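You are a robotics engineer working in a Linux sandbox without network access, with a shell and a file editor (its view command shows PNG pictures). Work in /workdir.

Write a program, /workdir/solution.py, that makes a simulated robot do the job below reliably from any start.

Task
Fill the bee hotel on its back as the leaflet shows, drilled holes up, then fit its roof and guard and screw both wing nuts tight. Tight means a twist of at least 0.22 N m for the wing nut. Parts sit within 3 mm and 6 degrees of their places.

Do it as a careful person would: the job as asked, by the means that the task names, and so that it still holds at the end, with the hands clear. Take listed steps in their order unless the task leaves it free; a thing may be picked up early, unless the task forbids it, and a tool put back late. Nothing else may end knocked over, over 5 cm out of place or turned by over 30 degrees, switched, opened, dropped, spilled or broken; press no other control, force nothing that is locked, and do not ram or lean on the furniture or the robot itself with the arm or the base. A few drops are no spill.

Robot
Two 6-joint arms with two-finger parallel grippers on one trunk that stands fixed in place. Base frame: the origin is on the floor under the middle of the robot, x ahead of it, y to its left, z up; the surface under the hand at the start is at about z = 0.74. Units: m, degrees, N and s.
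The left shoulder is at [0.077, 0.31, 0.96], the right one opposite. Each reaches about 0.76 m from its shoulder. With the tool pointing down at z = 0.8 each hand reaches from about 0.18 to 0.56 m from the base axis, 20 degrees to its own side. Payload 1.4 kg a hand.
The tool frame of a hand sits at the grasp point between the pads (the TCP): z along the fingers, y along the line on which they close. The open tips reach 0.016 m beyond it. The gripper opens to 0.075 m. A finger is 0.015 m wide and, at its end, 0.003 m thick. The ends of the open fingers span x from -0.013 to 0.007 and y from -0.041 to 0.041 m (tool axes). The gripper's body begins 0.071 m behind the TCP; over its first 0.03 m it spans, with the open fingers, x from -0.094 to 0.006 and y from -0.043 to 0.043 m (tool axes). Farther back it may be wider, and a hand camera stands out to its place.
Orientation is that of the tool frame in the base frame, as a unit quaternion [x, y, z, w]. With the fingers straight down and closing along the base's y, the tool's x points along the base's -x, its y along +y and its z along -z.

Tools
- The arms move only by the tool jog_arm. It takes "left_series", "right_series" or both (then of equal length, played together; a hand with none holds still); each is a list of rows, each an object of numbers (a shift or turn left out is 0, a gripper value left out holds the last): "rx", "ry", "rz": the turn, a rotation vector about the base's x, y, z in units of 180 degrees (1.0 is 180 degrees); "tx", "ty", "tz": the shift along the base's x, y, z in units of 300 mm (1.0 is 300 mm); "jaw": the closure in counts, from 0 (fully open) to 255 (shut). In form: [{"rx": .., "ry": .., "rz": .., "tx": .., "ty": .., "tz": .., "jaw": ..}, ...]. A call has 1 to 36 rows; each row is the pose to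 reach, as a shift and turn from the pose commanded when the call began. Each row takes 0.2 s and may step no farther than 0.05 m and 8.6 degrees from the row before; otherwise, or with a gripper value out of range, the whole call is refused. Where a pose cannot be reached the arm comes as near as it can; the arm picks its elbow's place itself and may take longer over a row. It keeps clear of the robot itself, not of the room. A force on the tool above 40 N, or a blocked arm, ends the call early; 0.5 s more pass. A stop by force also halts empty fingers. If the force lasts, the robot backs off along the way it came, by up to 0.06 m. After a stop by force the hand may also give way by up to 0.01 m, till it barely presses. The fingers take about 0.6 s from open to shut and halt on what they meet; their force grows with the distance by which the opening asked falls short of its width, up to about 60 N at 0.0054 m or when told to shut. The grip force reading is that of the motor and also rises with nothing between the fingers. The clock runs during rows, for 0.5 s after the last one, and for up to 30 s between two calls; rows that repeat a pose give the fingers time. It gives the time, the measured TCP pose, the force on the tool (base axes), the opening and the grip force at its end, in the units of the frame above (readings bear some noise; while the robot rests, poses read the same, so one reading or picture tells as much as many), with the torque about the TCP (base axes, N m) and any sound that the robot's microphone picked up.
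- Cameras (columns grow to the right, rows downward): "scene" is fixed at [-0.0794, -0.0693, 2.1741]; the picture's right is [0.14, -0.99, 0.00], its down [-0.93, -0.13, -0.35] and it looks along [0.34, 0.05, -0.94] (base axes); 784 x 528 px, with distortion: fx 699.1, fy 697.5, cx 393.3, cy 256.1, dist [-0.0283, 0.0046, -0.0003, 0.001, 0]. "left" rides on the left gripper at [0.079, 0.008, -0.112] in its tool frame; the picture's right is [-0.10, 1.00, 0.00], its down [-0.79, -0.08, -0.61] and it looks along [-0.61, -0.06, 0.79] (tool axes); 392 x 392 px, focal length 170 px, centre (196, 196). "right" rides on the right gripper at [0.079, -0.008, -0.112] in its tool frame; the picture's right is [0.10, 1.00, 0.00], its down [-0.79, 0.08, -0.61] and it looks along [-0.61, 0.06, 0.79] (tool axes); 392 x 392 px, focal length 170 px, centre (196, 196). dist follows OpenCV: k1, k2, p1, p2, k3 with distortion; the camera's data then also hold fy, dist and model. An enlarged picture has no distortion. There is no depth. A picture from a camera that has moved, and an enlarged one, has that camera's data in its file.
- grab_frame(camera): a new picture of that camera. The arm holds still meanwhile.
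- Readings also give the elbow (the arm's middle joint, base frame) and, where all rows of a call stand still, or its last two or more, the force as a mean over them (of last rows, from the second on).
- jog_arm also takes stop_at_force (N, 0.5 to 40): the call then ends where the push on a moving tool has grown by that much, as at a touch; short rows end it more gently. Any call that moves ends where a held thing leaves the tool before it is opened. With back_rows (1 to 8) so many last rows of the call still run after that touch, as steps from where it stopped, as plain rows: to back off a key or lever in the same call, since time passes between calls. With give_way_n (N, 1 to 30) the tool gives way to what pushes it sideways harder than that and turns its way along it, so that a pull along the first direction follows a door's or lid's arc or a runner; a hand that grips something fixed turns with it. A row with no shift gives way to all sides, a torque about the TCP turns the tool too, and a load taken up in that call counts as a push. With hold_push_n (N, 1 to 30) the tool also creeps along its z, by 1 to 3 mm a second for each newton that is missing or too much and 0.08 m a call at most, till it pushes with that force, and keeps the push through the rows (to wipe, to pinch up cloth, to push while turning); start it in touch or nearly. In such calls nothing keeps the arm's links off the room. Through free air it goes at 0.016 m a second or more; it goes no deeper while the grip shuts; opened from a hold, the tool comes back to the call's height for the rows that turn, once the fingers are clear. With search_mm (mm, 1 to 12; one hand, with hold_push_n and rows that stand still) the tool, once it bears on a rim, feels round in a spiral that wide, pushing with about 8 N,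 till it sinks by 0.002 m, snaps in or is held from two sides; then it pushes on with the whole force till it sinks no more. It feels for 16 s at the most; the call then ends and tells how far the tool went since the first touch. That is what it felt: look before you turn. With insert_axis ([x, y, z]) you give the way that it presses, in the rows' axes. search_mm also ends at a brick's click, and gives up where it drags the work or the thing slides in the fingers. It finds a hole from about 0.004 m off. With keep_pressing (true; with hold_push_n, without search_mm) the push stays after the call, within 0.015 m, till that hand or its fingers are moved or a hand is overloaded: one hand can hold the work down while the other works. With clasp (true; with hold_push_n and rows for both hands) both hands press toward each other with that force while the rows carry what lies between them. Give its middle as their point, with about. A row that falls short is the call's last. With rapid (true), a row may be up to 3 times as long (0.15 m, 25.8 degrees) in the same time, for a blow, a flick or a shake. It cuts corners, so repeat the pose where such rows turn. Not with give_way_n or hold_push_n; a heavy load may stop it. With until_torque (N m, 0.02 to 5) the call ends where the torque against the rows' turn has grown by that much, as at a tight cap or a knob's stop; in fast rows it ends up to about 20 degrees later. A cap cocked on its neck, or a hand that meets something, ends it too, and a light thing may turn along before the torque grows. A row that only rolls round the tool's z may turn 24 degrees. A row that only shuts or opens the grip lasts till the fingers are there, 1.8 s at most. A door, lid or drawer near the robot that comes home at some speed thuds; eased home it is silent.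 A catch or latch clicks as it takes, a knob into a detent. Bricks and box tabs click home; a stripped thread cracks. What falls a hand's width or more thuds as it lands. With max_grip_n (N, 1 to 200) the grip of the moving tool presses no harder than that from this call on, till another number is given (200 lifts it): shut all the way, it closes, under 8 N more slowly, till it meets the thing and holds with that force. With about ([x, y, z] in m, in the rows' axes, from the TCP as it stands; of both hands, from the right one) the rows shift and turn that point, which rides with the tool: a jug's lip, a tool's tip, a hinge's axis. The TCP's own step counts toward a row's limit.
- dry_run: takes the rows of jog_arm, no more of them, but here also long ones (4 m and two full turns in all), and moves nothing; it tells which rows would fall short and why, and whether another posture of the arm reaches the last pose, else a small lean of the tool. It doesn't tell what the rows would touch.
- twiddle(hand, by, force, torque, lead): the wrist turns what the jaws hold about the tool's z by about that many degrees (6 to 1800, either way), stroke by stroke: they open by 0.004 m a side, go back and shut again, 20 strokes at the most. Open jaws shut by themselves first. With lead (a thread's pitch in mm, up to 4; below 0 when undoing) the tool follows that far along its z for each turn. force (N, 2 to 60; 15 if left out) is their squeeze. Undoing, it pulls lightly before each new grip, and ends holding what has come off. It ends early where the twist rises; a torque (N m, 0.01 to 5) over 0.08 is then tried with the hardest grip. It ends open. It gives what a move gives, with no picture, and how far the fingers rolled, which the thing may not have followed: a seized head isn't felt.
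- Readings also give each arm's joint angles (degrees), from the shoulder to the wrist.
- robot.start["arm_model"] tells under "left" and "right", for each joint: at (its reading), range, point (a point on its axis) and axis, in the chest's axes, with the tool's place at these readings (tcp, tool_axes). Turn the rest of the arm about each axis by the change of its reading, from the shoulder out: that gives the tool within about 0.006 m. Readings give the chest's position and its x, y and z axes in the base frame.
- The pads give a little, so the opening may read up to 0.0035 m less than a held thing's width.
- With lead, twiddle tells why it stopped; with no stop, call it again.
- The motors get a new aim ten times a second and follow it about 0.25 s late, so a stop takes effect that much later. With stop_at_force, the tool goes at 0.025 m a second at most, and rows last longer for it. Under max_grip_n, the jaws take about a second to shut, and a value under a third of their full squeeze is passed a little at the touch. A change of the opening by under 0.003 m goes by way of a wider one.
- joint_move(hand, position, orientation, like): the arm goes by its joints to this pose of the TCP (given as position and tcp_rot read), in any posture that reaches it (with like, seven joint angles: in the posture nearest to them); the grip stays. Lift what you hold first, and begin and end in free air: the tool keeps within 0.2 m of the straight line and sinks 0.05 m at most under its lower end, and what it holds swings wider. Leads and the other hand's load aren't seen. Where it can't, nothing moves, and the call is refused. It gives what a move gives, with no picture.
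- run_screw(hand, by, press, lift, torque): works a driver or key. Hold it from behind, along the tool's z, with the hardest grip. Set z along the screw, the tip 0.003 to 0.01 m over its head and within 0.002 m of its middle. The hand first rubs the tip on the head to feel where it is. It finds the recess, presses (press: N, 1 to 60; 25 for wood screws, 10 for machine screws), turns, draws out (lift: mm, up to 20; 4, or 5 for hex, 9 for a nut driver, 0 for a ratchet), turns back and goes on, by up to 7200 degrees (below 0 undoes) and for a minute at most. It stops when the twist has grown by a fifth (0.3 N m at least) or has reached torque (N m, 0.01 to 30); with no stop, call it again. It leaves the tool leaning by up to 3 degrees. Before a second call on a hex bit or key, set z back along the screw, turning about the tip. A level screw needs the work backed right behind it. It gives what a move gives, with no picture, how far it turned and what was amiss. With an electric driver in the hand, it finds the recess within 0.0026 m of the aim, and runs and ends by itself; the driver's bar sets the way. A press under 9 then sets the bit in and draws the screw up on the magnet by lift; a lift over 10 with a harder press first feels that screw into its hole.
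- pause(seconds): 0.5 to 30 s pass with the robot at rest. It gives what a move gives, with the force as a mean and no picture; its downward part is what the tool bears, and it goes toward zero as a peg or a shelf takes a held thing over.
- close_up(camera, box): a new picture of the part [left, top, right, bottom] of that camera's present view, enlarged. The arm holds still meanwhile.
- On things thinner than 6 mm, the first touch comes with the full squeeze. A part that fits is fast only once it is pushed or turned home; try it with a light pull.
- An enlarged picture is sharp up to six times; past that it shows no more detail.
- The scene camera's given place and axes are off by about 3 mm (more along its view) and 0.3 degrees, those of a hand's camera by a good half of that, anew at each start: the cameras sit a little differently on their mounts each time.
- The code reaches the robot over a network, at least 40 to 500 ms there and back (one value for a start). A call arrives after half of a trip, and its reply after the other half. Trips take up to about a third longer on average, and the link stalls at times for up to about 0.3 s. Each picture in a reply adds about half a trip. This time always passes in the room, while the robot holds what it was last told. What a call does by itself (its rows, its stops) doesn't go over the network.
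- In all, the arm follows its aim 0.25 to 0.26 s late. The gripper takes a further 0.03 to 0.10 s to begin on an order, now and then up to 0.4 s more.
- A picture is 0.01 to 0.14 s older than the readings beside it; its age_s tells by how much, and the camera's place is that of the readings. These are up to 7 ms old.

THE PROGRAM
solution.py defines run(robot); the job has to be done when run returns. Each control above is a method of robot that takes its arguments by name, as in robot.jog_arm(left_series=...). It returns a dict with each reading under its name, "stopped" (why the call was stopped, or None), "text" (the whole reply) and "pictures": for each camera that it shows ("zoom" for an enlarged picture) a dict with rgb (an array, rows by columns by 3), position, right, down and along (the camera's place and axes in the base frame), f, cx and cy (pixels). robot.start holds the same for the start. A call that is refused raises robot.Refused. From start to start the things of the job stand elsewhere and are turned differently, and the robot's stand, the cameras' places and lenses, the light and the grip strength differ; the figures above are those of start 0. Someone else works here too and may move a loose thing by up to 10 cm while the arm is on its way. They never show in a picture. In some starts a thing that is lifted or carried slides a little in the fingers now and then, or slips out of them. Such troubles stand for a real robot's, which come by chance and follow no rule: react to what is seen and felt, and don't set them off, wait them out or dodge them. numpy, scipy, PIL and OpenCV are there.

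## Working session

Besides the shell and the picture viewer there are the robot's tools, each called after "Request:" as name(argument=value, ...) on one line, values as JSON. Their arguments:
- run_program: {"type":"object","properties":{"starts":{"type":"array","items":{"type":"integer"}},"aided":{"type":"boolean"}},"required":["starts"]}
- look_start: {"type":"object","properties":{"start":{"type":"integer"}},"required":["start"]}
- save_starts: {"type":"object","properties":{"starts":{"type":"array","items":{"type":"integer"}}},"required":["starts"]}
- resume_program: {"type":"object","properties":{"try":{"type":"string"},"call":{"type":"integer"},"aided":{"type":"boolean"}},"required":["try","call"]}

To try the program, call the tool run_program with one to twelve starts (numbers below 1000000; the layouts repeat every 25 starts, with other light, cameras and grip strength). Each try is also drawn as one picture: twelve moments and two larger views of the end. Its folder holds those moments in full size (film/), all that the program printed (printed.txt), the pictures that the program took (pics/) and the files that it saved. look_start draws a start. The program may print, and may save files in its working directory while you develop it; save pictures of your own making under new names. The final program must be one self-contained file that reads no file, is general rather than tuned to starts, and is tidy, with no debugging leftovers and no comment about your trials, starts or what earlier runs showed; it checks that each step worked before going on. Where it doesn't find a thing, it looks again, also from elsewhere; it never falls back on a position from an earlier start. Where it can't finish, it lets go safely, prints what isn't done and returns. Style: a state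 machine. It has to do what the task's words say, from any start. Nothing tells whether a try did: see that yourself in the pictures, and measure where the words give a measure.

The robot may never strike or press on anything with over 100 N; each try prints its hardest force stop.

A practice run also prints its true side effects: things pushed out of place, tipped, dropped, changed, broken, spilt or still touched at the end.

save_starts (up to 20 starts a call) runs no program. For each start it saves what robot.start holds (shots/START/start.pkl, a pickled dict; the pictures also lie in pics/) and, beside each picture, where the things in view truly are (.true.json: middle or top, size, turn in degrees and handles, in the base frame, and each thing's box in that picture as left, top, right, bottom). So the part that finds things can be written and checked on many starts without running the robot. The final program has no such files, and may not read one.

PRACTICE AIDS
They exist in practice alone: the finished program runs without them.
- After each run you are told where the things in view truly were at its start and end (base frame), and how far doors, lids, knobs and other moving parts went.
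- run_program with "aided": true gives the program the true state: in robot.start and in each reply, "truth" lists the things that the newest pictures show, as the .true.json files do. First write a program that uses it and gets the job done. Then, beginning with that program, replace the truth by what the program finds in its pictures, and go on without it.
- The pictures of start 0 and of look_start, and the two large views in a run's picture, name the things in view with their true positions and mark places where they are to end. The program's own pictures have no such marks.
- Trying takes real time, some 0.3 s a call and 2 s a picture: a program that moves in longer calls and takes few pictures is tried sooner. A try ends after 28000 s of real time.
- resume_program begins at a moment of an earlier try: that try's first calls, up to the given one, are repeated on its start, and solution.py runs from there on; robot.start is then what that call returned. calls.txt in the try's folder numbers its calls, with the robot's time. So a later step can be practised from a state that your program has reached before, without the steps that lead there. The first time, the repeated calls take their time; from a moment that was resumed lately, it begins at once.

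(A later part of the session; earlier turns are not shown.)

Request:
run_program(starts=[441,425,434,447])

```text
start 441: the program ran to its end; ended at 911 s after 522 calls; force stops 0; side effects: none; picture: runs/040_start441/film.png
truly, at the start (base frame, m): hotel case middle [0.471, -0.151, 0.787], turned -117.0 degrees; long divider middle [0.555, 0.19, 0.777], turned -90.0 degrees; short divider middle [0.5, 0.19, 0.777], turned -90.0 degrees; bamboo cane middle [0.358, 0.367, 0.769], turned -43.0 degrees; bamboo cane middle [0.65, 0.149, 0.769], turned 6.0 degrees; bamboo cane middle [0.539, 0.025, 0.777], turned -170.0 degrees; bamboo cane middle [0.234, 0.262, 0.769], turned 105.0 degrees; bamboo cane middle [0.383, 0.108, 0.777], turned 68.0 degrees; bamboo cane middle [0.27, 0.029, 0.777], turned -124.0 degrees; nesting tube middle [0.406, 0.016, 0.777], turned -85.0 degrees; nesting tube middle [0.444, 0.165, 0.777], turned -93.0 degrees; nesting tube middle [0.454, 0.034, 0.777], turned -167.0 degrees; nesting tube middle [0.271, -0.088, 0.769], turned -168.0 degrees; drilled block middle [0.266, 0.347, 0.769], turned -92.0 degrees; drilled block middle [0.416, 0.319, 0.773], turned -34.0 degrees; birch log middle [0.603, 0.123, 0.774], turned 88.0 degrees
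truly, at the end (base frame, m): hotel case middle [0.327, -0.101, 0.787], turned -180.0 degrees; long divider middle [0.327, -0.097, 0.781], turned 0.0 degrees; short divider middle [0.327, -0.096, 0.781], turned -90.0 degrees; bamboo cane middle [0.65, 0.149, 0.769], turned 6.0 degrees; bamboo cane middle [0.538, 0.025, 0.777], turned -170.0 degrees; bamboo cane middle [0.382, 0.108, 0.777], turned 68.0 degrees; bamboo cane middle [0.269, 0.029, 0.777], turned -124.0 degrees; nesting tube middle [0.405, 0.016, 0.777], turned -85.0 degrees; nesting tube middle [0.443, 0.165, 0.777], turned -93.0 degrees; nesting tube middle [0.453, 0.034, 0.777], turned -167.0 degrees; nesting tube middle [0.37, -0.572, 0.777], turned 148.0 degrees; drilled block middle [0.415, 0.319, 0.773], turned -35.0 degrees; birch log middle [0.362, -0.127, 0.781], turned -79.0 degrees; gable roof middle [0.54, -0.45, 0.791], turned -90.0 degrees; mesh guard middle [0.37, -0.404, 0.768], turned 114.0 degrees; wing nut middle [0.345, -0.646, 0.75], turned -173.0 degrees
stopped

start 425: the program ran to its end; ended at 1008 s after 504 calls; force stops 0; side effects: none; picture: runs/040_start425/film.png
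truly, at the start (base frame, m): hotel case middle [0.501, -0.04, 0.787], turned 89.0 degrees; long divider middle [0.603, 0.289, 0.777], turned -90.0 degrees; short divider middle [0.548, 0.289, 0.777], turned -90.0 degrees; bamboo cane middle [0.505, 0.112, 0.777], turned 65.0 degrees; bamboo cane middle [0.37, 0.192, 0.777], turned 174.0 degrees; bamboo cane middle [0.409, 0.056, 0.748], turned -180.0 degrees; bamboo cane middle [0.383, 0.272, 0.777], turned 92.0 degrees; bamboo cane middle [0.311, 0.429, 0.769], turned 45.0 degrees; bamboo cane middle [0.412, 0.136, 0.777], turned 176.0 degrees; nesting tube middle [0.507, 0.26, 0.777], turned -23.0 degrees; nesting tube middle [0.336, 0.338, 0.777], turned 165.0 degrees; nesting tube middle [0.352, 0.491, 0.769], turned -104.0 degrees; nesting tube middle [0.342, -0.076, 0.769], turned 135.0 degrees; drilled block middle [0.471, 0.166, 0.777], turned 64.0 degrees; drilled block middle [0.482, 0.467, 0.769], turned 15.0 degrees; birch log middle [0.724, 0.253, 0.769], turned 136.0 degrees
truly, at the end (base frame, m): hotel case middle [0.36, -0.082, 0.787], turned 179.0 degrees; long divider middle [0.36, -0.077, 0.781], turned -1.0 degrees; short divider middle [0.36, -0.077, 0.781], turned -91.0 degrees; bamboo cane middle [0.505, 0.112, 0.777], turned 65.0 degrees; bamboo cane middle [0.37, 0.192, 0.777], turned 174.0 degrees; bamboo cane middle [0.409, 0.056, 0.748], turned -180.0 degrees; bamboo cane middle [0.383, 0.272, 0.777], turned 92.0 degrees; bamboo cane middle [0.412, 0.136, 0.777], turned 176.0 degrees; nesting tube middle [0.507, 0.26, 0.777], turned -23.0 degrees; nesting tube middle [0.336, 0.338, 0.777], turned 166.0 degrees; nesting tube middle [0.352, 0.491, 0.769], turned -104.0 degrees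; nesting tube middle [0.345, -0.572, 0.769], turned 90.0 degrees; drilled block middle [0.471, 0.166, 0.777], turned 64.0 degrees; drilled block middle [0.482, 0.467, 0.769], turned 15.0 degrees; birch log middle [0.398, -0.111, 0.781], turned 108.0 degrees; gable roof middle [0.563, -0.285, 0.791], turned -85.0 degrees
stopped

start 434: the program ran to its end; ended at 780 s after 462 calls; force stops 0; side effects: none; picture: runs/040_start434/film.png
truly, at the start (base frame, m): hotel case middle [0.447, -0.059, 0.787], turned 15.0 degrees; long divider middle [0.605, 0.29, 0.777], turned -90.0 degrees; short divider middle [0.55, 0.29, 0.777], turned -90.0 degrees; bamboo cane middle [0.281, 0.073, 0.769], turned -159.0 degrees; bamboo cane middle [0.283, 0.355, 0.769], turned -113.0 degrees; bamboo cane middle [0.581, -0.001, 0.769], turned -141.0 degrees; bamboo cane middle [0.507, 0.223, 0.777], turned 53.0 degrees; bamboo cane middle [0.316, -0.148, 0.769], turned -141.0 degrees; bamboo cane middle [0.623, -0.156, 0.769], turned -171.0 degrees; nesting tube middle [0.3, 0.401, 0.769], turned 129.0 degrees; nesting tube middle [0.384, 0.316, 0.777], turned -75.0 degrees; nesting tube middle [0.281, 0.259, 0.769], turned 144.0 degrees; nesting tube middle [0.313, 0.019, 0.769], turned -120.0 degrees; drilled block middle [0.37, 0.449, 0.769], turned 135.0 degrees; drilled block middle [0.726, 0.239, 0.769], turned 96.0 degrees; birch log middle [0.497, 0.079, 0.775], turned 97.0 degrees
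truly, at the end (base frame, m): hotel case middle [0.402, -0.059, 0.787], turned 121.0 degrees; long divider middle [0.406, -0.056, 0.781], turned -59.0 degrees; short divider middle [0.405, -0.056, 0.781], turned 31.0 degrees; bamboo cane middle [0.281, 0.073, 0.769], turned -159.0 degrees; bamboo cane middle [0.581, -0.001, 0.769], turned -141.0 degrees; bamboo cane middle [0.507, 0.224, 0.777], turned 53.0 degrees; bamboo cane middle [0.316, -0.148, 0.769], turned -141.0 degrees; bamboo cane middle [0.623, -0.156, 0.769], turned -171.0 degrees; nesting tube middle [0.384, 0.317, 0.777], turned -75.0 degrees; nesting tube middle [0.281, 0.259, 0.769], turned 144.0 degrees; nesting tube middle [0.313, 0.019, 0.769], turned -120.0 degrees; drilled block middle [0.37, 0.449, 0.769], turned 135.0 degrees; drilled block middle [0.726, 0.239, 0.769], turned 96.0 degrees; birch log middle [0.396, -0.096, 0.781], turned 93.0 degrees; gable roof middle [0.605, -0.38, 0.791], turned -133.0 degrees; mesh guard middle [0.42, -0.315, 0.768], turned -90.0 degrees
stopped

start 447: the program ran to its end; ended at 760 s after 405 calls; force stops 0; side effects: none; picture: runs/040_start447/film.png
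truly, at the start (base frame, m): hotel case middle [0.444, -0.017, 0.787], turned 6.0 degrees; long divider middle [0.555, 0.34, 0.777], turned -90.0 degrees; short divider middle [0.5, 0.34, 0.777], turned -90.0 degrees; bamboo cane middle [0.414, 0.493, 0.769], turned -155.0 degrees; bamboo cane middle [0.55, 0.47, 0.748], turned -9.0 degrees; bamboo cane middle [0.463, 0.16, 0.777], turned 42.0 degrees; bamboo cane middle [0.288, -0.052, 0.769], turned 8.0 degrees; bamboo cane middle [0.352, 0.398, 0.777], turned 63.0 degrees; bamboo cane middle [0.276, -0.101, 0.769], turned -100.0 degrees; nesting tube middle [0.352, 0.513, 0.769], turned 73.0 degrees; nesting tube middle [0.359, 0.174, 0.777], turned -68.0 degrees; nesting tube middle [0.275, 0.03, 0.769], turned 2.0 degrees; nesting tube middle [0.559, 0.142, 0.777], turned -16.0 degrees; drilled block middle [0.62, 0.334, 0.769], turned -88.0 degrees; drilled block middle [0.24, 0.181, 0.773], turned -55.0 degrees; birch log middle [0.437, 0.255, 0.777], turned -90.0 degrees
truly, at the end (base frame, m): hotel case middle [0.398, 0.022, 0.787], turned 90.0 degrees; long divider middle [0.403, 0.021, 0.781], turned -90.0 degrees; short divider middle [0.403, 0.022, 0.781], turned 180.0 degrees; bamboo cane middle [0.414, 0.493, 0.769], turned -155.0 degrees; bamboo cane middle [0.55, 0.47, 0.748], turned -9.0 degrees; bamboo cane middle [0.463, 0.16, 0.777], turned 42.0 degrees; bamboo cane middle [0.288, -0.052, 0.769], turned 8.0 degrees; bamboo cane middle [0.352, 0.398, 0.777], turned 63.0 degrees; bamboo cane middle [0.276, -0.101, 0.769], turned -100.0 degrees; nesting tube middle [0.352, 0.513, 0.769], turned 73.0 degrees; nesting tube middle [0.359, 0.174, 0.777], turned -68.0 degrees; nesting tube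 middle [0.275, 0.03, 0.769], turned 2.0 degrees; nesting tube middle [0.559, 0.142, 0.777], turned -17.0 degrees; drilled block middle [0.62, 0.334, 0.769], turned -88.0 degrees; drilled block middle [0.24, 0.181, 0.773], turned -55.0 degrees; birch log middle [0.374, -0.01, 0.781], turned -101.0 degrees
stopped
```

```bash
cd /workdir; for s in 441 425 434 447; do echo == $s; sed -n '/  first/,$p' runs/040_start$s/log.txt | grep -v "^    hotel\|^    part" | cut -c1-200; done
```

```text
== 441
  first [-0.9  2.1]
       r (-0.4 2.4 -0.2 g56) (-1.2 1.4 -0.9 g48) (1.7 0.2 12.3 g48) (2.8 1.1 -0.6 g48)
       r (-0.4 0.7 3.7 g60) (1.8 1.9 0.7 g48) (-1.7 0.2 12.6 g48) (-0.6 0.7 0.6 g48)
  TRIAL A [3.  2.1] -> [-0.9 -0.7] 1.2
       r (-0.1 0.8 -1.5 g55) (-0.6 1.2 -2.5 g48) (3.3 -1.5 12.1 g48) (3.7 -0.9 -2.2 g48)
       r (-2.0 -0.3 2.3 g59) (-0.9 -0.4 1.3 g49) (-0.2 0.5 11.9 g49) (0.8 1.0 1.4 g49)
  TRIAL B [ 3.7 -1.9] -> [4.5 0.8] 4.6
       r (1.7 1.0 0.4 g55) (0.5 0.6 0.6 g58) (1.6 1.3 -0.1 g49) (-1.0 -0.8 12.2 g49) (0.4 0.3 -0.1 g49)
  TRIAL C [4.5 0.8] -> [ 1.6 -0. ] 1.6
       r (0.6 0.5 -2.4 g55) (1.5 0.5 -2.9 g48) (2.6 1.3 10.6 g48) (3.4 1.8 -3.2 g48)
       r (0.6 -0.1 3.3 g60) (1.9 0.1 1.0 g48) (2.2 -0.0 1.4 g48)
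  TRIAL D [3.3 1.2] -> [ 2.4 -0.2] 2.4
       r (1.0 0.6 -2.0 g56) (1.1 0.6 -3.1 g48) (-0.3 -0.5 12.1 g48) (0.6 0.4 -3.3 g48)
  TRIAL E [ 2.4 -0.2] -> [0.5 0. ] 0.5
       r (0.6 1.4 -2.2 g56) (0.3 1.3 -2.5 g49) (-2.5 -1.1 11.6 g49) (-2.3 -1.4 -2.7 g49)
       r (0.3 -0.0 3.0 g60) (-0.8 -0.7 -0.6 g48) (-0.3 -0.3 12.3 g48) (1.2 0.2 -0.8 g48)
  TRIAL A [-2.3 -2.4] -> [ 0.3 -0.9] 0.9
       r (0.2 0.9 -1.8 g56) (0.2 0.9 -1.6 g48) (-3.9 0.9 11.3 g48) (-2.5 2.0 -1.8 g48)
       r (-1.6 -0.5 3.4 g61) (-1.0 0.2 0.4 g49) (-0.4 0.3 12.1 g49) (0.7 0.7 0.3 g49)
  TRIAL B [-2.5  0.6] -> [-0.2  0.7] 0.8
       r (0.6 1.8 -1.3 g56) (-0.1 1.1 -1.3 g48) (2.7 0.2 11.5 g48) (3.1 0.7 -1.3 g48)
       r (0.8 0.1 -1.4 g56) (0.6 0.1 -2.2 g56) (1.7 0.6 -2.5 g49) (-0.4 -0.9 11.8 g49) (1.2 0.4 -2.5 g49)
  TRIAL C [ 3.2 -0.1] -> [1.6 1. ] 1.9
       r (1.0 1.4 -1.8 g55) (1.2 1.5 -1.9 g49) (1.9 -0.6 12.7 g49) (3.6 0.5 -2.0 g49)
       r (-0.1 0.2 3.3 g60) (2.7 0.5 0.8 g49) (2.9 0.6 1.1 g49)
  TRIAL D [3.9 0.5] -> [ 3.1 -0.7] 3.2
       r (0.8 0.5 -1.6 g56) (1.1 0.7 -1.4 g48) (-0.4 -0.2 12.0 g48) (0.5 0.6 -1.6 g48)
  TRIAL E [ 3.1 -0.7] -> [ 1.8 -0.2] 1.8
END 522 t910 cpu85 ['279268']
== 425
  first [ 2.4 -2.7]
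       r (0.1 -1.0 -0.2 g60) (1.4 -0.5 -2.8 g49) (-0.2 -1.4 11.9 g49) (0.7 -0.8 -2.8 g49)
  TRIAL A [ 2.4 -2.7] -> [ 0.8 -1.4] 1.6
       r (0.4 -1.0 -1.8 g55) (0.9 -1.0 -2.2 g49) (-3.4 -0.7 12.8 g49) (-1.7 0.4 -2.3 g49)
       r (-0.2 -0.2 -1.1 g56) (-0.6 -0.1 -1.4 g48) (-3.6 0.2 12.2 g48) (-2.0 1.4 -1.6 g48)
       r (-1.7 -1.2 0.2 g60) (-2.0 -1.2 0.3 g48) (0.1 -0.4 12.3 g48) (0.2 -0.5 0.2 g48)
  TRIAL B [-1.   1.9] -> [2.3 2.4] 3.4
       r (0.3 1.7 -1.9 g55) (-0.1 2.0 -1.5 g57) (1.6 1.8 -2.1 g48) (-1.3 0.1 12.4 g48) (-0.1 0.8 -1.9 g48)
  TRIAL C [2.3 2.4] -> [0.3 0.8] 0.9
       r (0.3 1.3 -1.7 g56) (-0.0 1.3 -2.8 g49) (2.2 0.2 12.7 g49) (3.0 0.7 -2.4 g49)
       r (-0.8 0.2 3.3 g60) (0.4 0.5 2.1 g49) (0.5 0.5 2.5 g49)
  TRIAL D [3.8 0. ] -> [ 2.8 -1. ] 2.9
       r (0.5 -2.2 -0.5 g56) (1.3 -1.8 -1.0 g49) (-0.3 -0.5 12.2 g49) (0.3 -0.1 -1.1 g49)
  TRIAL E [ 2.8 -1. ] -> [1.3 1.1] 1.7
       r (0.2 0.4 -1.1 g56) (0.9 0.4 -1.9 g49) (2.4 -0.8 13.2 g49) (3.4 -0.1 -2.2 g49)
       r (-0.2 -0.3 2.0 g60) (1.0 -0.2 -0.2 g49) (-0.6 -0.5 12.3 g49) (-0.2 -0.2 -0.2 g49)
  TRIAL A [4.  0.5] -> [ 2.  -0.5] 2.1
       r (-2.7 0.1 2.2 g60) (-1.0 0.2 -0.2 g48) (-0.2 0.2 12.0 g48) (-0.2 0.6 -0.2 g48)
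  TRIAL B [ 2.  -0.5] -> [2.7 0.9] 2.8
       r (0.2 -0.1 -0.5 g55) (-0.3 -0.2 -0.5 g58) (1.2 1.2 -1.8 g49) (-0.5 -0.1 12.0 g49) (1.5 1.4 -1.6 g49)
  TRIAL C [2.7 0.9] -> [3.5 2.1] 4.1
       r (0.2 -0.1 1.8 g60) (1.4 -0.2 -0.5 g49) (1.5 -0.2 -0.3 g49)
  TRIAL D [3.5 2.1] -> [3.1 1.8] 3.6
  TRIAL E setback the birch log left the fingers
END 504 t1007 cpu102 ['268116']
== 434
  first [ 0.4 -0. ]
       r (-0.5 -0.6 -0.3 g56) (-0.6 -0.5 -1.1 g49) (-2.9 -0.5 12.3 g49) (-3.1 -1.8 -1.0 g49)
       r (-1.1 -0.5 -1.5 g56) (-1.4 -0.2 -1.7 g49) (-2.8 -0.6 11.6 g49) (-2.8 -0.8 -1.5 g49)
       r (0.5 -0.3 -0.8 g60) (-0.2 -1.4 -2.0 g49) (0.0 -1.0 13.1 g49) (-0.1 -0.4 -2.0 g49)
  TRIAL A [-3.  -1.5] -> [-0.9  1.1] 1.5
       r (0.4 0.3 -0.4 g56) (-0.4 0.2 -0.6 g49) (-3.8 -0.9 13.0 g49) (-3.9 -0.1 -0.9 g49)
       r (-0.4 -1.4 -0.4 g60) (-0.9 0.3 -1.5 g48) (-0.7 0.7 11.3 g48) (-0.5 -0.9 -1.6 g48)
  TRIAL B [-3.7  1. ] -> [-0.5 -1.5] 1.6
       r (0.0 -0.3 -0.9 g56) (-0.2 -0.4 -1.3 g49) (-3.7 -1.0 13.5 g49) (-3.7 0.9 -1.5 g49)
       r (-1.1 0.5 -1.1 g56) (-0.2 0.2 -0.8 g58) (-1.1 0.9 -2.4 g49) (-0.5 -1.3 11.9 g49) (-0.2 0.0 -2.6 g49)
  TRIAL C [-2.1 -0. ] -> [-1.5 -1.1] 1.8
       r (-1.8 -1.2 -0.0 g56) (-2.1 -0.8 -2.5 g49) (3.5 -1.4 11.3 g49) (3.3 -0.8 -0.3 g49)
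       r (1.3 -0.5 -0.4 g60) (1.6 -0.3 -0.8 g48) (1.6 -0.2 -0.4 g48)
  TRIAL D [ 4.7 -1.5] -> [ 4.8 -1.3] 5.0
  TRIAL E setback the birch log left the fingers
  TRIAL A setback the birch log left the fingers
  TRIAL B setback the birch log left the fingers
  TRIAL C setback the birch log left the fingers
       r (-0.1 0.4 4.9 g60) (0.1 0.7 5.0 g0) (0.1 0.6 5.7 g0)
  TRIAL D [ 7.  -2.2] -> [ 8.1 -2.2] 8.4
  TRIAL E setback the birch log left the fingers
END 462 t779 cpu66 ['267620']
== 447
  first [ 0.5 -0.5]
       r (-1.4 0.8 -0.7 g56) (-1.4 0.8 -0.4 g48) (3.2 0.3 10.9 g48) (2.5 0.9 -0.6 g48)
       r (-0.4 -0.1 -0.7 g59) (-0.2 0.3 -1.5 g49) (0.8 -1.2 11.7 g49) (0.2 -0.4 -1.2 g49)
  TRIAL A [ 3.3 -0.5] -> [ 2.8 -0.4] 2.9
       l (0.0 -0.5 -0.0 g59) (-0.1 -0.3 -0.4 g49) (0.4 -0.0 11.3 g49) (0.6 0.2 -0.4 g49)
  TRIAL B [ 2.8 -0.4] -> [4.1 0.8] 4.2
  TRIAL C setback the birch log left the fingers
       r (-0.3 -0.2 -0.2 g59) (-0.1 0.2 -0.9 g49) (0.0 0.0 -0.5 g49)
  TRIAL D [8.1 1.1] -> [ 6.  -1.2] 6.1
  TRIAL E setback the birch log left the fingers
  TRIAL A setback the birch log left the fingers
  TRIAL B setback the birch log left the fingers
  TRIAL C setback the birch log left the fingers
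       r (-0.7 -0.3 6.2 g60) (-0.8 1.3 5.9 g1) (-0.8 0.7 6.7 g0)
  TRIAL D [ 8.4 -2.4] -> [ 8.3 -2.3] 8.6
  TRIAL E setback the birch log left the fingers
END 405 t759 cpu66 ['269812']
```

```bash
cd /workdir; cat solution.py; wc -l src/*.py; grep -n "def " src/handle.py src/job.py
```

```text
import sys; sys.path[:0]=['/workdir/exp']
from inject3 import *
def run(robot): main(robot, stop=lambda j:clock()>1500)
   263 src/arm.py
    56 src/calib.py
    84 src/cam.py
   259 src/find.py
   120 src/fit.py
   136 src/geom.py
   269 src/handle.py
   249 src/job.py
    62 src/kin.py
   148 src/kinds.py
    91 src/plan.py
   327 src/planner.py
   404 src/scout.py
   140 src/shape.py
   206 src/things.py
   189 src/world.py
  3003 total
src/handle.py:15:    def __init__(self, crew, scout):
src/handle.py:18:    def hover(self, arm, T, thing, gap):
src/handle.py:32:    def approach(self, transfer):
src/handle.py:50:    def grasp(self, transfer):
src/handle.py:66:    def let_go(self, arm, gap, lift, seat=None):
src/handle.py:77:    def withdraw(arm, gap, lift=NUT_HOVER):
src/handle.py:82:    def nestle(arm, T, side):
src/handle.py:91:    def lower(self, arm, place, line, top, goal):
src/handle.py:93:        def height():
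src/handle.py:124:    def insert(self, arm, release):
src/handle.py:131:        def line(height):
src/handle.py:159:    def set_down(self, arm, release):
src/handle.py:173:    def hand_over(self, T, grip, hand):
src/handle.py:194:    def centre(self, log, offset):
src/handle.py:212:    def tighten(self, arm):
src/handle.py:226:    def screw(self, nut):
src/handle.py:230:        def azimuth():
src/handle.py:233:        def hand(roll, height):
src/handle.py:236:        def rolled(start, end, height, step):
src/job.py:28:    def __init__(self, robot):
src/job.py:38:    def run(self):
src/job.py:45:    def spent(self, what, most):
src/job.py:50:    def setback(self, trouble):
src/job.py:69:    def lose(self, body):
src/job.py:78:    def wanted(self):
src/job.py:81:    def fitted(self):
src/job.py:85:    def advance(self):
src/job.py:91:    def start(self):
src/job.py:99:    def calibrate(self):
src/job.py:103:    def survey(self):
src/job.py:110:    def search(self):
src/job.py:118:    def plan(self, things):
src/job.py:132:    def choose(self):
src/job.py:153:    def inspect(self):
src/job.py:161:    def pick(self):
src/job.py:168:    def carry(self):
src/job.py:186:    def hand_over(self):
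src/job.py:191:    def verify(self):
src/job.py:209:    def screw(self):
src/job.py:212:    def recover(self):
src/job.py:230:    def finish(self):
src/job.py:248:def run(robot):
```

```bash
cd /workdir; cat exp/inject3.py
```

```text
from devrun import *
done=set(); rng=np.random.default_rng(os.getpid())
@wrap_(Job,'choose')
def _(o,s):
    if 'cut' not in done:
        done.add('cut'); s.places=[PLACES[k] for k in (0,1,14)]
    return o(s)
def pinch(self,lg,offset,diag=37,gap=0.06,depth=0.007,slants=(0,),lift=0.012,target=(0,0),walls=False,share=0.0,force=35):
    case=self.world.one(CASE); way=90+math.copysign(diag,offset[0]*offset[1]); top=lg.seat[:3,3]+(LENGTH-depth)*Z
    grips=np.array([pose(R,top-0.016*R[:,2]) for R in (tool_axes(way+back,slant) for back in (0,180) for slant in slants)])
    costs=np.array([strain(arm,case.T@grips,HOVER,15,33) for arm in self.crew.arms])
    which,k=np.unravel_index(np.argmin(costs),costs.shape); arm,grip=self.crew.arms[which],grips[k]
    entry=shifted(grip,vec(*offset,0)*share); above=shifted(entry,0.025*Z); goal=shifted(grip,vec(*target,0))
    self.crew.go(arm,arm.joints(case.T@above),gap=gap)
    for _ in range(2):
        arm.settle(case.T@above,0.002); self.scout.see_hotel(arm)
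    tr=[]
    def note(): tr.append('(%.1f %.1f %.1f g%.0f)'%(*((inv(case.T)@arm.T-grip)[:3,3]*1e3),arm.gap*1e3))
    arm.glide(case.T@above,case.T@shifted(entry,-0.002*Z),0.015,rest=False); note()
    if walls: arm.play([arm.aim],0.062); note()
    arm.shut(force); note()
    if lift:
        self.world.take(lg); arm.take(Load(lg,inv(grip)@lg.seat,0.05))
        up=case.T@shifted(goal,lift*Z)
        arm.glide(arm.T,up,0.015,rest=False); note()
        arm.glide(up,case.T@shifted(goal,-0.003*Z),0.015,rest=False); note()
        self.let_go(arm,0.055,0.035,lg.seat)
    else:
        arm.push(0); note(); self.withdraw(arm,0.055)
    log('      ',arm.side[0],' '.join(tr))
V={'A':dict(),'B':dict(slants=(15,),depth=0.009),'C':dict(diag=0,gap=0.056,share=0.5,walls=True,depth=0.008),'D':dict(lift=0),'E':dict(diag=0,gap=0.056,share=0.5,depth=0.008,slants=(0,10))}
@wrap_(Job,'verify')
def _(o,s):
    if s.thing.kind is not LOG: return o(s)
    def measure():
        seen=s.scout.check_seat(s.crew.active,s.thing,SEATED); return s.world.offset(seen,s.places[0])[:2]
    off=measure(); log('  first',off*1e3)
    for name in list('ABCDE')*2:
        try:
            for _ in range(2):
                if abs(off[0])<0.002:
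                    pinch(s.handler,s.thing,off,target=(rng.choice([-.0032,.0032]),rng.uniform(-.001,.001)),diag=0,gap=0.056,share=0.5,depth=0.008); off=measure()
            before=off; pinch(s.handler,s.thing,off,**V[name]); off=measure()
            log('  TRIAL',name,before*1e3,'->',off*1e3,'%.1f'%(norm(off)*1e3))
        except Setback as e:
            log('  TRIAL',name,'setback',e); a=s.crew.active; s.world.in_hand=[]; s.handler.withdraw(a,0.055); off=measure()
    raise Stop
```

```bash
cd /workdir; cat src/handle.py; cat src/job.py
```

```text
from scout import *

SHAKE_ROOM, GRAZE, STEP, PAST, PRESS = 0.012, 0.0025, 0.022, 0.004, 0.007
SEARCH_BEARING, SEARCHES = 1.3, ((0.005, 1, 11), (0.007, 8, 1), (0.0075, 1, 11), (0.01, 1, -11))
NESTLE_WAY = ((-5, -1, 3), (-5, -3, 0), (11, -7, -1), (9, -6, -11))
LIGHT_GRIP, LOG_GAP, DIAGONAL = 5, 0.061, 37
NUT_GRIP, NUT_GAP, NUT_HOVER = 0.019, 0.046, 0.038
PITCH, THREAD, ON_STUD = 0.001, 0.006, 0.012
SEAT_TWIST, FINAL_TWIST, TIGHT = 0.15, 0.7, 0.42


class Handler:
    """The moves by which things are picked up, fitted, set down and screwed."""

    def __init__(self, crew, scout):
        self.crew, self.world, self.scout = crew, crew.world, scout

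    def hover(self, arm, T, thing, gap):
        """A pose above the grip at T from which the open fingers can slide onto the thing."""
        spheres = arm.spheres(gap)
        lift = thing.top + SHAKE_ROOM - lowest(T, spheres[spheres[:, 2] > 0])
        ways = [(share, (1 - share) * way_out(T) - share * T[:3, 2]) for share in (0, 0.4, 0.8)]
        options = [(share + 60 * abs(more), shifted(T, way / way[2] * (lift + more)))
                   for share, way in ways for more in (0, 0.01, 0.02, -0.008)]
        poses = np.array([hand for _, hand in options])
        costs = self.world.crowding(poses, spheres, self.world.without(), thing)[0] + [cost for cost, _ in options]
        costs += np.where(joint_margin(arm.joints(poses)) > 1.5, 0.3 * stretch(arm.joints(poses)), np.inf)
        if not np.isfinite(costs).any():
            raise Setback(f"the {thing.kind.name} can't be approached")
        return poses[np.argmin(costs)]

    def approach(self, transfer):
        """Bring the open fingers around the thing; False if it is no longer there."""
        arm, thing = transfer.arm, transfer.thing
        for _ in range(3):
            planned = transfer.T
            above = self.hover(arm, planned, thing, transfer.gap)
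            far = norm(difference(above, arm.T)) > 0.05
            if far or arm is not self.crew.active or abs(arm.gap - transfer.gap) > 0.002:
                self.crew.go(arm, arm.joints(above), gap=transfer.gap)
            arm.settle(above, 0.003)
            if not self.scout.glance(arm, thing):
                return False
            if norm((transfer.T - planned)[:3, 3]) < 0.004:
                break
        grazing = lowest(transfer.T, arm.spheres()) < thing.bottom + GRAZE
        arm.glide(transfer.T @ inv(planned) @ above, shifted(transfer.T, -GRAZE * grazing * Z), 0.045)
        return True

    def grasp(self, transfer):
        """Shut the fingers and lift the thing off its pegs. A skewed pinch stays light till the thing can turn."""
        arm, thing, grip = transfer.arm, transfer.thing, transfer.grip
        skewed = not np.allclose(transfer.hand, grip.T)
        arm.shut(LIGHT_GRIP + 6 * thing.kind.weight if skewed else thing.kind.squeeze)
        if not -0.0045 < arm.gap - grip.width < (0.016 if skewed else 0.003):
            raise Setback(f"the fingers missed the {thing.kind.name}")
        miss = difference(inv(arm.T) @ thing.T @ transfer.frame, inv(transfer.hand))
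        spin = turn(Y, math.degrees(miss[4]))
        point = apply(inv(arm.T) @ thing.T @ transfer.frame, transfer.hand[:3, 3]) * (1, 0, 1)
        self.world.take(thing)
        arm.take(Load(thing, pose(spin, point) @ inv(grip.T), grip.width))
        arm.glide(arm.T, shifted(arm.T, 0.028 * Z), 0.03 if skewed else 0.05, rest=False)
        if skewed:
            arm.shut(thing.kind.squeeze)

    def let_go(self, arm, gap, lift, seat=None):
        """Hand the weight over, open without springing aside, and draw the fingers off."""
        thing, arm.load.weight = arm.load.thing, 0.0
        arm.push(0)
        if seat is None:
            self.world.put(thing, arm.held()[0].T)
        else:
            self.world.fit(thing, seat)
        self.withdraw(arm, gap, lift)

    @staticmethod
    def withdraw(arm, gap, lift=NUT_HOVER):
        arm.open(gap)
        arm.glide(arm.T, shifted(arm.T, lift * way_out(arm.T)), 0.05, rest=False)

    @staticmethod
    def nestle(arm, T, side):
        """Tip the roof so that one corner of its tongue leads, and slide that corner into its groove."""
        roof = T @ arm.load.T
        tipped = turned(T, turn(roof[:3, 1], 4 * side), apply(roof, TONGUE_FOOT * Z))
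        back, down, home, deep = (shifted(tipped, roof[:3, :3] @ vec(side * x, y, z) / 1000) for x, y, z in NESTLE_WAY)
        arm.glide(T, back, 0.015, rest=False)
        legs = ((back, down, 3), (down, home, 16), (home, deep, 8))
        arm.play(arm.led([back] + [between(A, B, (k + 1) / rows) for A, B, rows in legs for k in range(rows)], 1.0))

    def lower(self, arm, place, line, top, goal):
        """Lower the load along a line of tool poses, feeling its way in where it catches; False if it stays stuck."""
        def height():
            return goal + (arm.T - line(goal))[2, 3]

        level, searches, stuck = top, 0, top
        bottom = goal - PAST * (len(place.releases) == 1)
        while level > goal + 0.0005:
            stops = [catch - PRESS for catch in place.catches if catch - PRESS < level - 0.001]
            mark = max(bottom, level - STEP, *stops)
            arm.glide(line(min(level, height())), line(mark), 0.025, rest=False)
            if any(mark < catch and 0.002 < catch - height() < 0.0065 for catch in place.catches):
                arm.glide(line(mark), line(mark - PAST), 0.025, rest=False)
                mark -= PAST
            caught = any(mark < catch and -0.003 < catch - height() < 0.005 for catch in place.catches)
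            searches *= height() > stuck - 0.0045
            if not caught and height() < max(mark + PRESS, goal + 0.003):
                level = mark
            elif searches and height() < min(goal + 0.012, place.catches[-1] - 0.005):
                break
            elif searches < len(SEARCHES):
                level = stuck = height()
                if place.kind is ROOF and level < place.catches[-1] + 0.003 and searches < 2:
                    self.nestle(arm, line(level), (1, -1)[searches])
                else:
                    arm.wiggle(line(level), SEARCH_BEARING, *SEARCHES[searches])
                searches += 1
            else:
                arm.push(0)
                arm.glide(arm.T, line(top), 0.03, rest=False)
                return False
        return True

    def insert(self, arm, release):
        """Steer the load over its place by sight and lower it; False if something has moved and a new plan is due."""
        place, load, case = release.place, arm.load, self.world.one(CASE)
        top = place.entry + LOOK_HEIGHT
        goal = apply(inv(case.T) @ release.T, load.thing.shape.middle)[2] - apply(place.T, load.thing.shape.middle)[2]
        seat = shifted(inv(case.T) @ release.T, -goal * Z)

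        def line(height):
            return case.T @ shifted(seat, height * Z) @ inv(load.T)

        planned = line(top)
        high = max([top] + [height for height in top + vec(0.01, 0.02) if joint_margin(arm.joints(line(height))) > 2])
        self.crew.go(arm, arm.joints(line(high)), STILL)
        foot = load.thing.shape.corners[load.thing.shape.corners[:, 2] < 0.005]
        for attempt in range(3):
            if not self.scout.see_hotel(arm):
                load.misfits += 2
                self.scout.search_hotel(arm)
                return False
            if not attempt or self.scout.see_load(arm):
                self.scout.see_load(arm, self.scout.side_views(arm))
            change = difference(line(top), planned)
            if norm(change[:3]) > 0.015 or norm(change[3:]) > 0.07:
                load.misfits += 0.5
                return False
            error = np.linalg.norm((apply(arm.T @ load.T, foot) - apply(case.T @ seat, foot))[:, :2], axis=1).max()
            if attempt and error < 0.8 * place.play or attempt == 2:
                break
            arm.settle(line(top), 0.01, 1)
        if not self.lower(arm, place, line, top, goal):
            load.misfits += 1
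            raise Setback(f"the {place.kind.name} did not go in")
        self.let_go(arm, release.gap, min(0.045, top - goal + 0.02), seat)
        return True

    def set_down(self, arm, release):
        """Set the load down on the table; False if it has moved in the fingers and a new plan is due."""
        load, planned = arm.load, release.T @ inv(arm.load.T)
        self.crew.go(arm, arm.joints(shifted(planned, (HOVER - 0.005) * Z)))
        arm.settle(shifted(planned, (HOVER - 0.01) * Z), 0.004)
        self.scout.see_load(arm)
        goal = release.T @ inv(load.T)
        if norm(difference(goal, planned)[3:]) > 0.12 or joint_margin(arm.joints(goal)) < 1:
            return False
        arm.glide(shifted(goal, (HOVER - 0.01) * Z), shifted(goal, -PAST * Z), 0.025)
        self.let_go(arm, release.gap, HOVER - 0.005)
        self.world.move(load.thing, shifted(release.T, (load.thing.T - release.T)[:3, 3] * (1, 1, 0)))
        return True

    def hand_over(self, T, grip, hand):
        """Hold the load in the air at T, and have the other arm take it with the tool at `hand` in its frame."""
        crew, giver, taker = self.crew, self.crew.active, self.crew.idle()
        thing = giver.load.thing
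        crew.go(giver, giver.joints(T @ inv(giver.load.T)), STILL)
        goal = giver.held()[0].T @ hand
        taker.open(PASSING_GAP)
        crew.summon(taker.joints(goal @ BACKED_OFF))
        taker.settle(goal @ BACKED_OFF, 0.003)
        taker.glide(goal @ BACKED_OFF, goal, 0.03)
        taker.shut(thing.kind.squeeze)
        taken = abs(taker.gap - grip.width) < 0.003
        if taken:
            taker.take(Load(thing, inv(hand), grip.width))
            crew.active, crew.helper = taker, giver
        crew.helper.open(FULL_GAP)
        crew.helper.glide(crew.helper.T, crew.helper.T @ BACKED_OFF, 0.04, rest=False)
        crew.dismiss()
        if not taken:
            raise Setback(f"the other hand missed the {thing.kind.name}")

    def centre(self, log, offset):
        """Pinch the log across the diagonal of its compartment along which it lies off; that draws it to the middle."""
        case, top = self.world.one(CASE), log.seat[:3, 3] + (LENGTH + 0.004) * Z
        way = 90 + math.copysign(DIAGONAL, offset[0] * offset[1])
        grips = np.array([pose(tool_axes(way + back, slant), top) for back in (0, 180) for slant in (-10, 0, 10)])
        costs = np.array([strain(arm, case.T @ grips, HOVER, 15, 33) for arm in self.crew.arms])
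        which, k = np.unravel_index(np.argmin(costs), costs.shape)
        arm, grip, above = self.crew.arms[which], grips[k], shifted(grips[k], 0.03 * Z)
        self.crew.go(arm, arm.joints(case.T @ above), gap=LOG_GAP)
        for _ in range(2):
            arm.settle(case.T @ above, 0.002)
            if not self.scout.see_hotel(arm):
                raise Setback("the case has been moved")
        arm.glide(case.T @ above, case.T @ grip, 0.015, rest=False)
        arm.shut(LIGHT_GRIP)
        arm.push(0)
        self.withdraw(arm, 0.055)

    def tighten(self, arm):
        """Press the hotel down and twist with the wrist; True once the nut holds against it, False if it turns on."""
        clockwise = MIRROR[arm.side]
        arm.shut(60)
        arm.push(8)
        for count in range(25):
            arm.push(15, FINAL_TWIST)
            twist = clockwise * (arm.aim - arm.sag - arm.q)[5] * STIFFNESS[5]
            if twist > TIGHT or clockwise * arm.q[5] > 100 or count > 5 and twist < SEAT_TWIST:
                break
        arm.push(8)
        arm.push(0)
        return twist > TIGHT

    def screw(self, nut):
        """Run a nut down its stud by half turns, then tighten it; False if it isn't on the stud."""
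        arm = min(self.crew.arms, key=lambda arm: norm((nut.middle - ARM_BASE[arm.side])[:2]))

        def azimuth():
            return heading(nut.middle - ARM_BASE[arm.side])

        def hand(roll, height):
            return pose(tool_axes(azimuth(), 0, -roll), nut.T[:3, 3] + (NUT_GRIP + height) * Z)

        def rolled(start, end, height, step):
            rolls = np.linspace(start, end, math.ceil(abs(end - start) / step) + 1)
            return arm.led([hand(roll, height) for roll in rolls])

        self.crew.go(arm, arm.joints(hand(0, NUT_HOVER)), STILL // 2, NUT_GAP)
        seen = self.scout.check_seat(arm, nut, ON_STUD)
        if seen is None:
            return False
        height = float(np.clip((seen.T - nut.T)[2, 3], 0, ON_STUD))
        roll = wrap(azimuth() - heading(seen.T[:, 0]) + 12, 180) - 12
        if norm(difference(hand(0, NUT_HOVER), arm.T)) > 0.05:
            self.crew.go(arm, arm.joints(hand(roll, NUT_HOVER)))
        arm.settle(hand(roll, NUT_HOVER), 0.002)
        if not self.scout.see_hotel(arm):
            raise Setback("the case has been moved")
        arm.glide(hand(roll, NUT_HOVER), hand(roll, height), 0.04)
        height = min(height, THREAD)
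        for _ in range(22):
            arm.shut(NUT.squeeze)
            if abs(arm.gap - 0.0135) > 0.003:
                self.withdraw(arm, NUT_GAP)
                return False
            end = 90
            if not arm.play(rolled(roll, end, height - 0.003, 7.5), until_torque=SEAT_TWIST):
                if self.tighten(arm):
                    self.withdraw(arm, 0.03)
                    return True
                end = wrap(azimuth() - heading(-arm.T[:, 0]))
            height, roll = max(height - PITCH * (end - roll) / 360, 0), end - 180 if end > 75 else end
            arm.open(NUT_GAP)
            if roll != end:
                arm.play(rolled(end, roll, height + 0.001, 20), rapid=True)
                arm.play([arm.aim] * 2)
        raise Setback("the wing nut does not get tight")
from handle import *
import enum

MOST_SETBACKS, MOST_SURVEYS, MOST_MOVES = 12, 4, 16
CENTRED = 0.0028


class State(enum.Enum):
    START = enum.auto()
    CALIBRATE = enum.auto()
    SURVEY = enum.auto()
    CHOOSE = enum.auto()
    INSPECT = enum.auto()
    PICK = enum.auto()
    CARRY = enum.auto()
    HAND_OVER = enum.auto()
    VERIFY = enum.auto()
    SCREW = enum.auto()
    SEARCH = enum.auto()
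    RECOVER = enum.auto()
    FINISH = enum.auto()
    END = enum.auto()


class Job:
    """The state machine. Each state is a method of its name that does one step and gives the next state."""

    def __init__(self, robot):
        self.robot, self.world = robot, World()
        self.crew = Crew(robot, self.world)
        self.scout = Scout(self.crew)
        self.handler = Handler(self.crew, self.scout)
        self.planner = Planner(self.world, self.crew.arms)
        self.places, self.tries = list(PLACES), collections.Counter()
        self.state, self.resume = State.START, None
        self.thing = self.transfer = self.release = self.sites = self.lost = None

    def run(self):
        while self.state is not State.END:
            try:
                self.state = getattr(self, self.state.name.lower())()
            except (Setback, self.robot.Refused) as trouble:
                self.state = self.setback(trouble)

    def spent(self, what, most):
        """Count one more try of this sort for the part that is due; True once there were too many."""
        self.tries[what] += 1
        return self.tries[what] > most

    def setback(self, trouble):
        print(f"{self.state.name.lower()}: {trouble}")
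        if self.state is State.FINISH:
            return State.END
        if self.state is not State.RECOVER:
            self.resume = self.state
        arm = self.crew.active
        if isinstance(trouble, Slip):
            body, arm.load, place = arm.held()[0], None, self.places[0]
            if self.thing.kind is place.kind and norm(self.world.offset(body, place)[:2]) < 0.01:
                self.world.fit(self.thing, place.T)
            else:
                self.lose(body)
        elif self.state is State.PICK:
            self.planner.shun(self.transfer.T)
        elif self.state is State.CARRY and self.release is not None:
            self.planner.shun(self.release.T @ inv(arm.load.T) if arm.load else arm.T)
        return State.FINISH if self.spent("setbacks", MOST_SETBACKS) else State.RECOVER

    def lose(self, body):
        """The thing in work is not where it was taken to be; `body` is where it was last."""
        self.lost = Body(body.shape, shifted(body.T, (TABLE + 0.02 - body.middle[2]) * Z))
        if self.thing.kind is CASE:
            self.world.put(self.thing, levelled(body.T, TABLE))
        else:
            self.world.forget(self.thing)
        return State.SEARCH

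    def wanted(self):
        return collections.Counter(place.kind for place in self.places)

    def fitted(self):
        """The state that follows when the part that is due is in its place."""
        return State.SCREW if self.thing.kind is NUT else State.VERIFY

    def advance(self):
        self.thing = None
        self.places.pop(0)
        self.tries.clear()
        return State.CHOOSE if self.places else State.FINISH

    def start(self):
        for arm in self.crew.arms:
            try:
                arm.jump(arm.station(*PARK))
            except self.robot.Refused:
                self.crew.go(arm, arm.station(*PARK))
        return State.CALIBRATE

    def calibrate(self):
        self.scout.calibrate()
        return State.SURVEY

    def survey(self):
        if self.spent("surveys", MOST_SURVEYS):
            return State.FINISH
        self.planner.covered = None
        self.scout.survey(self.wanted())
        return State.CHOOSE

    def search(self):
        if self.thing.kind is CASE:
            self.scout.search_hotel(self.crew.nearest(self.lost.middle))
        else:
            self.scout.search(self.lost, self.wanted())
        self.lost = None
        return State.SURVEY if self.world.missing(self.wanted())[self.thing.kind] else State.CHOOSE

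    def plan(self, things):
        """The next transfer toward the part that is due: of the case, of that part, or of something in the way."""
        case, self.sites = self.world.one(CASE), self.planner.better_sites()
        transfer = self.sites and self.planner.best([case], sites=self.sites)
        self.world.reserve(transfer.release.T if transfer else case.T)
        if transfer is None:
            self.sites, place = None, self.places[0]
            things = things or self.planner.vacancy(place)[1][:1] or self.world.loose(place.kind)
            transfer = self.planner.best(things, place if all(thing.kind is place.kind for thing in things) else None)
        for _ in range(3):
            if transfer is not None and transfer.blockers:
                transfer = self.planner.best(transfer.blockers[:1])
        return transfer if transfer is not None and not transfer.blockers else None

    def choose(self):
        if self.spent("moves", MOST_MOVES):
            return State.FINISH
        world, place = self.world, self.places[0]
        self.thing = world.occupant(place)
        if self.thing is not None:
            world.fit(self.thing, place.T)
            return self.fitted()
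        large = [kind for kind in (ROOF, GUARD) if world.missing(self.wanted())[kind]]
        self.transfer = None if large else self.plan(None)
        if self.transfer is None:
            case = world.one(CASE)
            beside = [(*thing.middle, 0.05) for thing in world.loose(place.kind)
                      if 0.08 < norm(case.local(thing.middle)[:2]) < 0.16]
            if beside and self.tries["surveys"] and not self.spent("refuges", 1):
                self.planner.covered = np.array(beside)
                return State.CHOOSE
            return State.SURVEY
        self.thing = self.transfer.thing
        return State.INSPECT

    def inspect(self):
        if self.thing.kind is CASE:
            self.scout.search_hotel(self.transfer.arm)
        elif not self.scout.inspect(self.transfer.arm, self.thing):
            return self.lose(self.thing)
        self.transfer = self.plan([self.thing] if self.thing.kind is self.places[0].kind else None)
        return State.PICK if self.transfer is not None and self.transfer.thing is self.thing else State.CHOOSE

    def pick(self):
        if not self.handler.approach(self.transfer):
            self.planner.shun(self.transfer.T)
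            return State.CHOOSE
        self.handler.grasp(self.transfer)
        return State.CARRY

    def carry(self):
        arm, self.release = self.crew.active, None
        if self.spent("carries", 2 * MOST_MOVES):
            return State.FINISH
        if self.thing.kind in DIVIDERS and arm.load.width == LENGTH:
            return State.HAND_OVER
        due = self.thing.kind is self.places[0].kind and self.sites is None
        options = self.planner.options(arm, self.thing, self.places[0] if due else None, self.sites)
        release = self.planner.release(arm, self.thing, inv(arm.load.T), arm.load.width, options)
        if release.T is None:
            raise Setback(f"there is no place for the {self.thing.kind.name}")
        self.release = release
        if release.place is not None:
            return self.fitted() if self.handler.insert(arm, release) else State.CARRY
        if not self.handler.set_down(arm, release):
            return State.CARRY
        return State.SURVEY if self.thing.kind is CASE and self.planner.covered is not None else State.CHOOSE

    def hand_over(self):
        """A divider that was picked up flat is stood up by passing it to the other hand."""
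        self.handler.hand_over(*self.planner.meeting(self.crew.active, self.crew.idle()))
        return State.CARRY

    def verify(self):
        """See that the part is right down in its place. A nut has been felt to be tight, which counts for more."""
        part = self.thing
        seen = self.scout.check_seat(self.crew.active, part, SEATED)
        if seen is None:
            return self.advance() if part.kind is NUT else self.lose(part)
        if seen.middle[2] - part.middle[2] <= SEATED:
            offset = self.world.offset(seen, self.places[0])[:2]
            if part.kind is LOG and norm(offset) > CENTRED and not self.spent("centrings", 3):
                self.handler.centre(part, offset)
                return State.VERIFY
            return self.advance()
        print(f"The {part.kind.name} does not seem right down.")
        if part.kind is NUT:
            return self.advance() if self.spent("tightenings", 1) else State.SCREW
        part.T, part.seat = seen.T, None
        return State.CHOOSE

    def screw(self):
        return State.VERIFY if self.handler.screw(self.thing) else self.lose(self.thing)

    def recover(self):
        """Free the hand and draw it up, then take up the work again."""
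        arm = self.crew.active
        if arm is not None:
            if arm.load is None:
                arm.open(min(arm.gap + RELEASE_GAP, FULL_GAP))
            else:
                arm.shut(arm.load.thing.kind.squeeze)
            up = rise(arm, arm.q, arm.outline(), UNSEEN_TOP + 0.02)
            arm.play(arm.timed([arm.command(q) for q in up], 0.25))
            if arm.load is not None:
                return State.CARRY
        if self.lost is not None:
            return State.SEARCH
        if self.thing is not None and self.thing.seat is not None:
            return self.fitted()
        return self.resume if self.resume in (State.START, State.CALIBRATE, State.SURVEY) else State.CHOOSE

    def finish(self):
        """Report what is left to do, put down what is still in the hand, and clear the table of the arms."""
        left = ", ".join(f"{count} x {kind.name}" for kind, count in self.wanted().items())
        print(f"Not done: {left}." if left else "The bee hotel is filled, and its roof, guard and nuts are on.")
        arm = self.crew.active
        if arm is not None and arm.load is not None:
            thing = arm.load.thing
            options = self.planner.options(arm, thing, None, self.sites)
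            release = self.planner.release(arm, thing, inv(arm.load.T), arm.load.width, options)
            if release.T is None or not self.handler.set_down(arm, release):
                arm.glide(arm.T, shifted(arm.T, (TABLE - arm.held()[0].bottom) * Z), 0.03)
                self.handler.let_go(arm, min(arm.gap + RELEASE_GAP, FULL_GAP), HOVER)
        elif arm is not None:
            arm.open(min(arm.gap + RELEASE_GAP, FULL_GAP))
        self.crew.park()
        return State.END


def run(robot):
    Job(robot).run()
```

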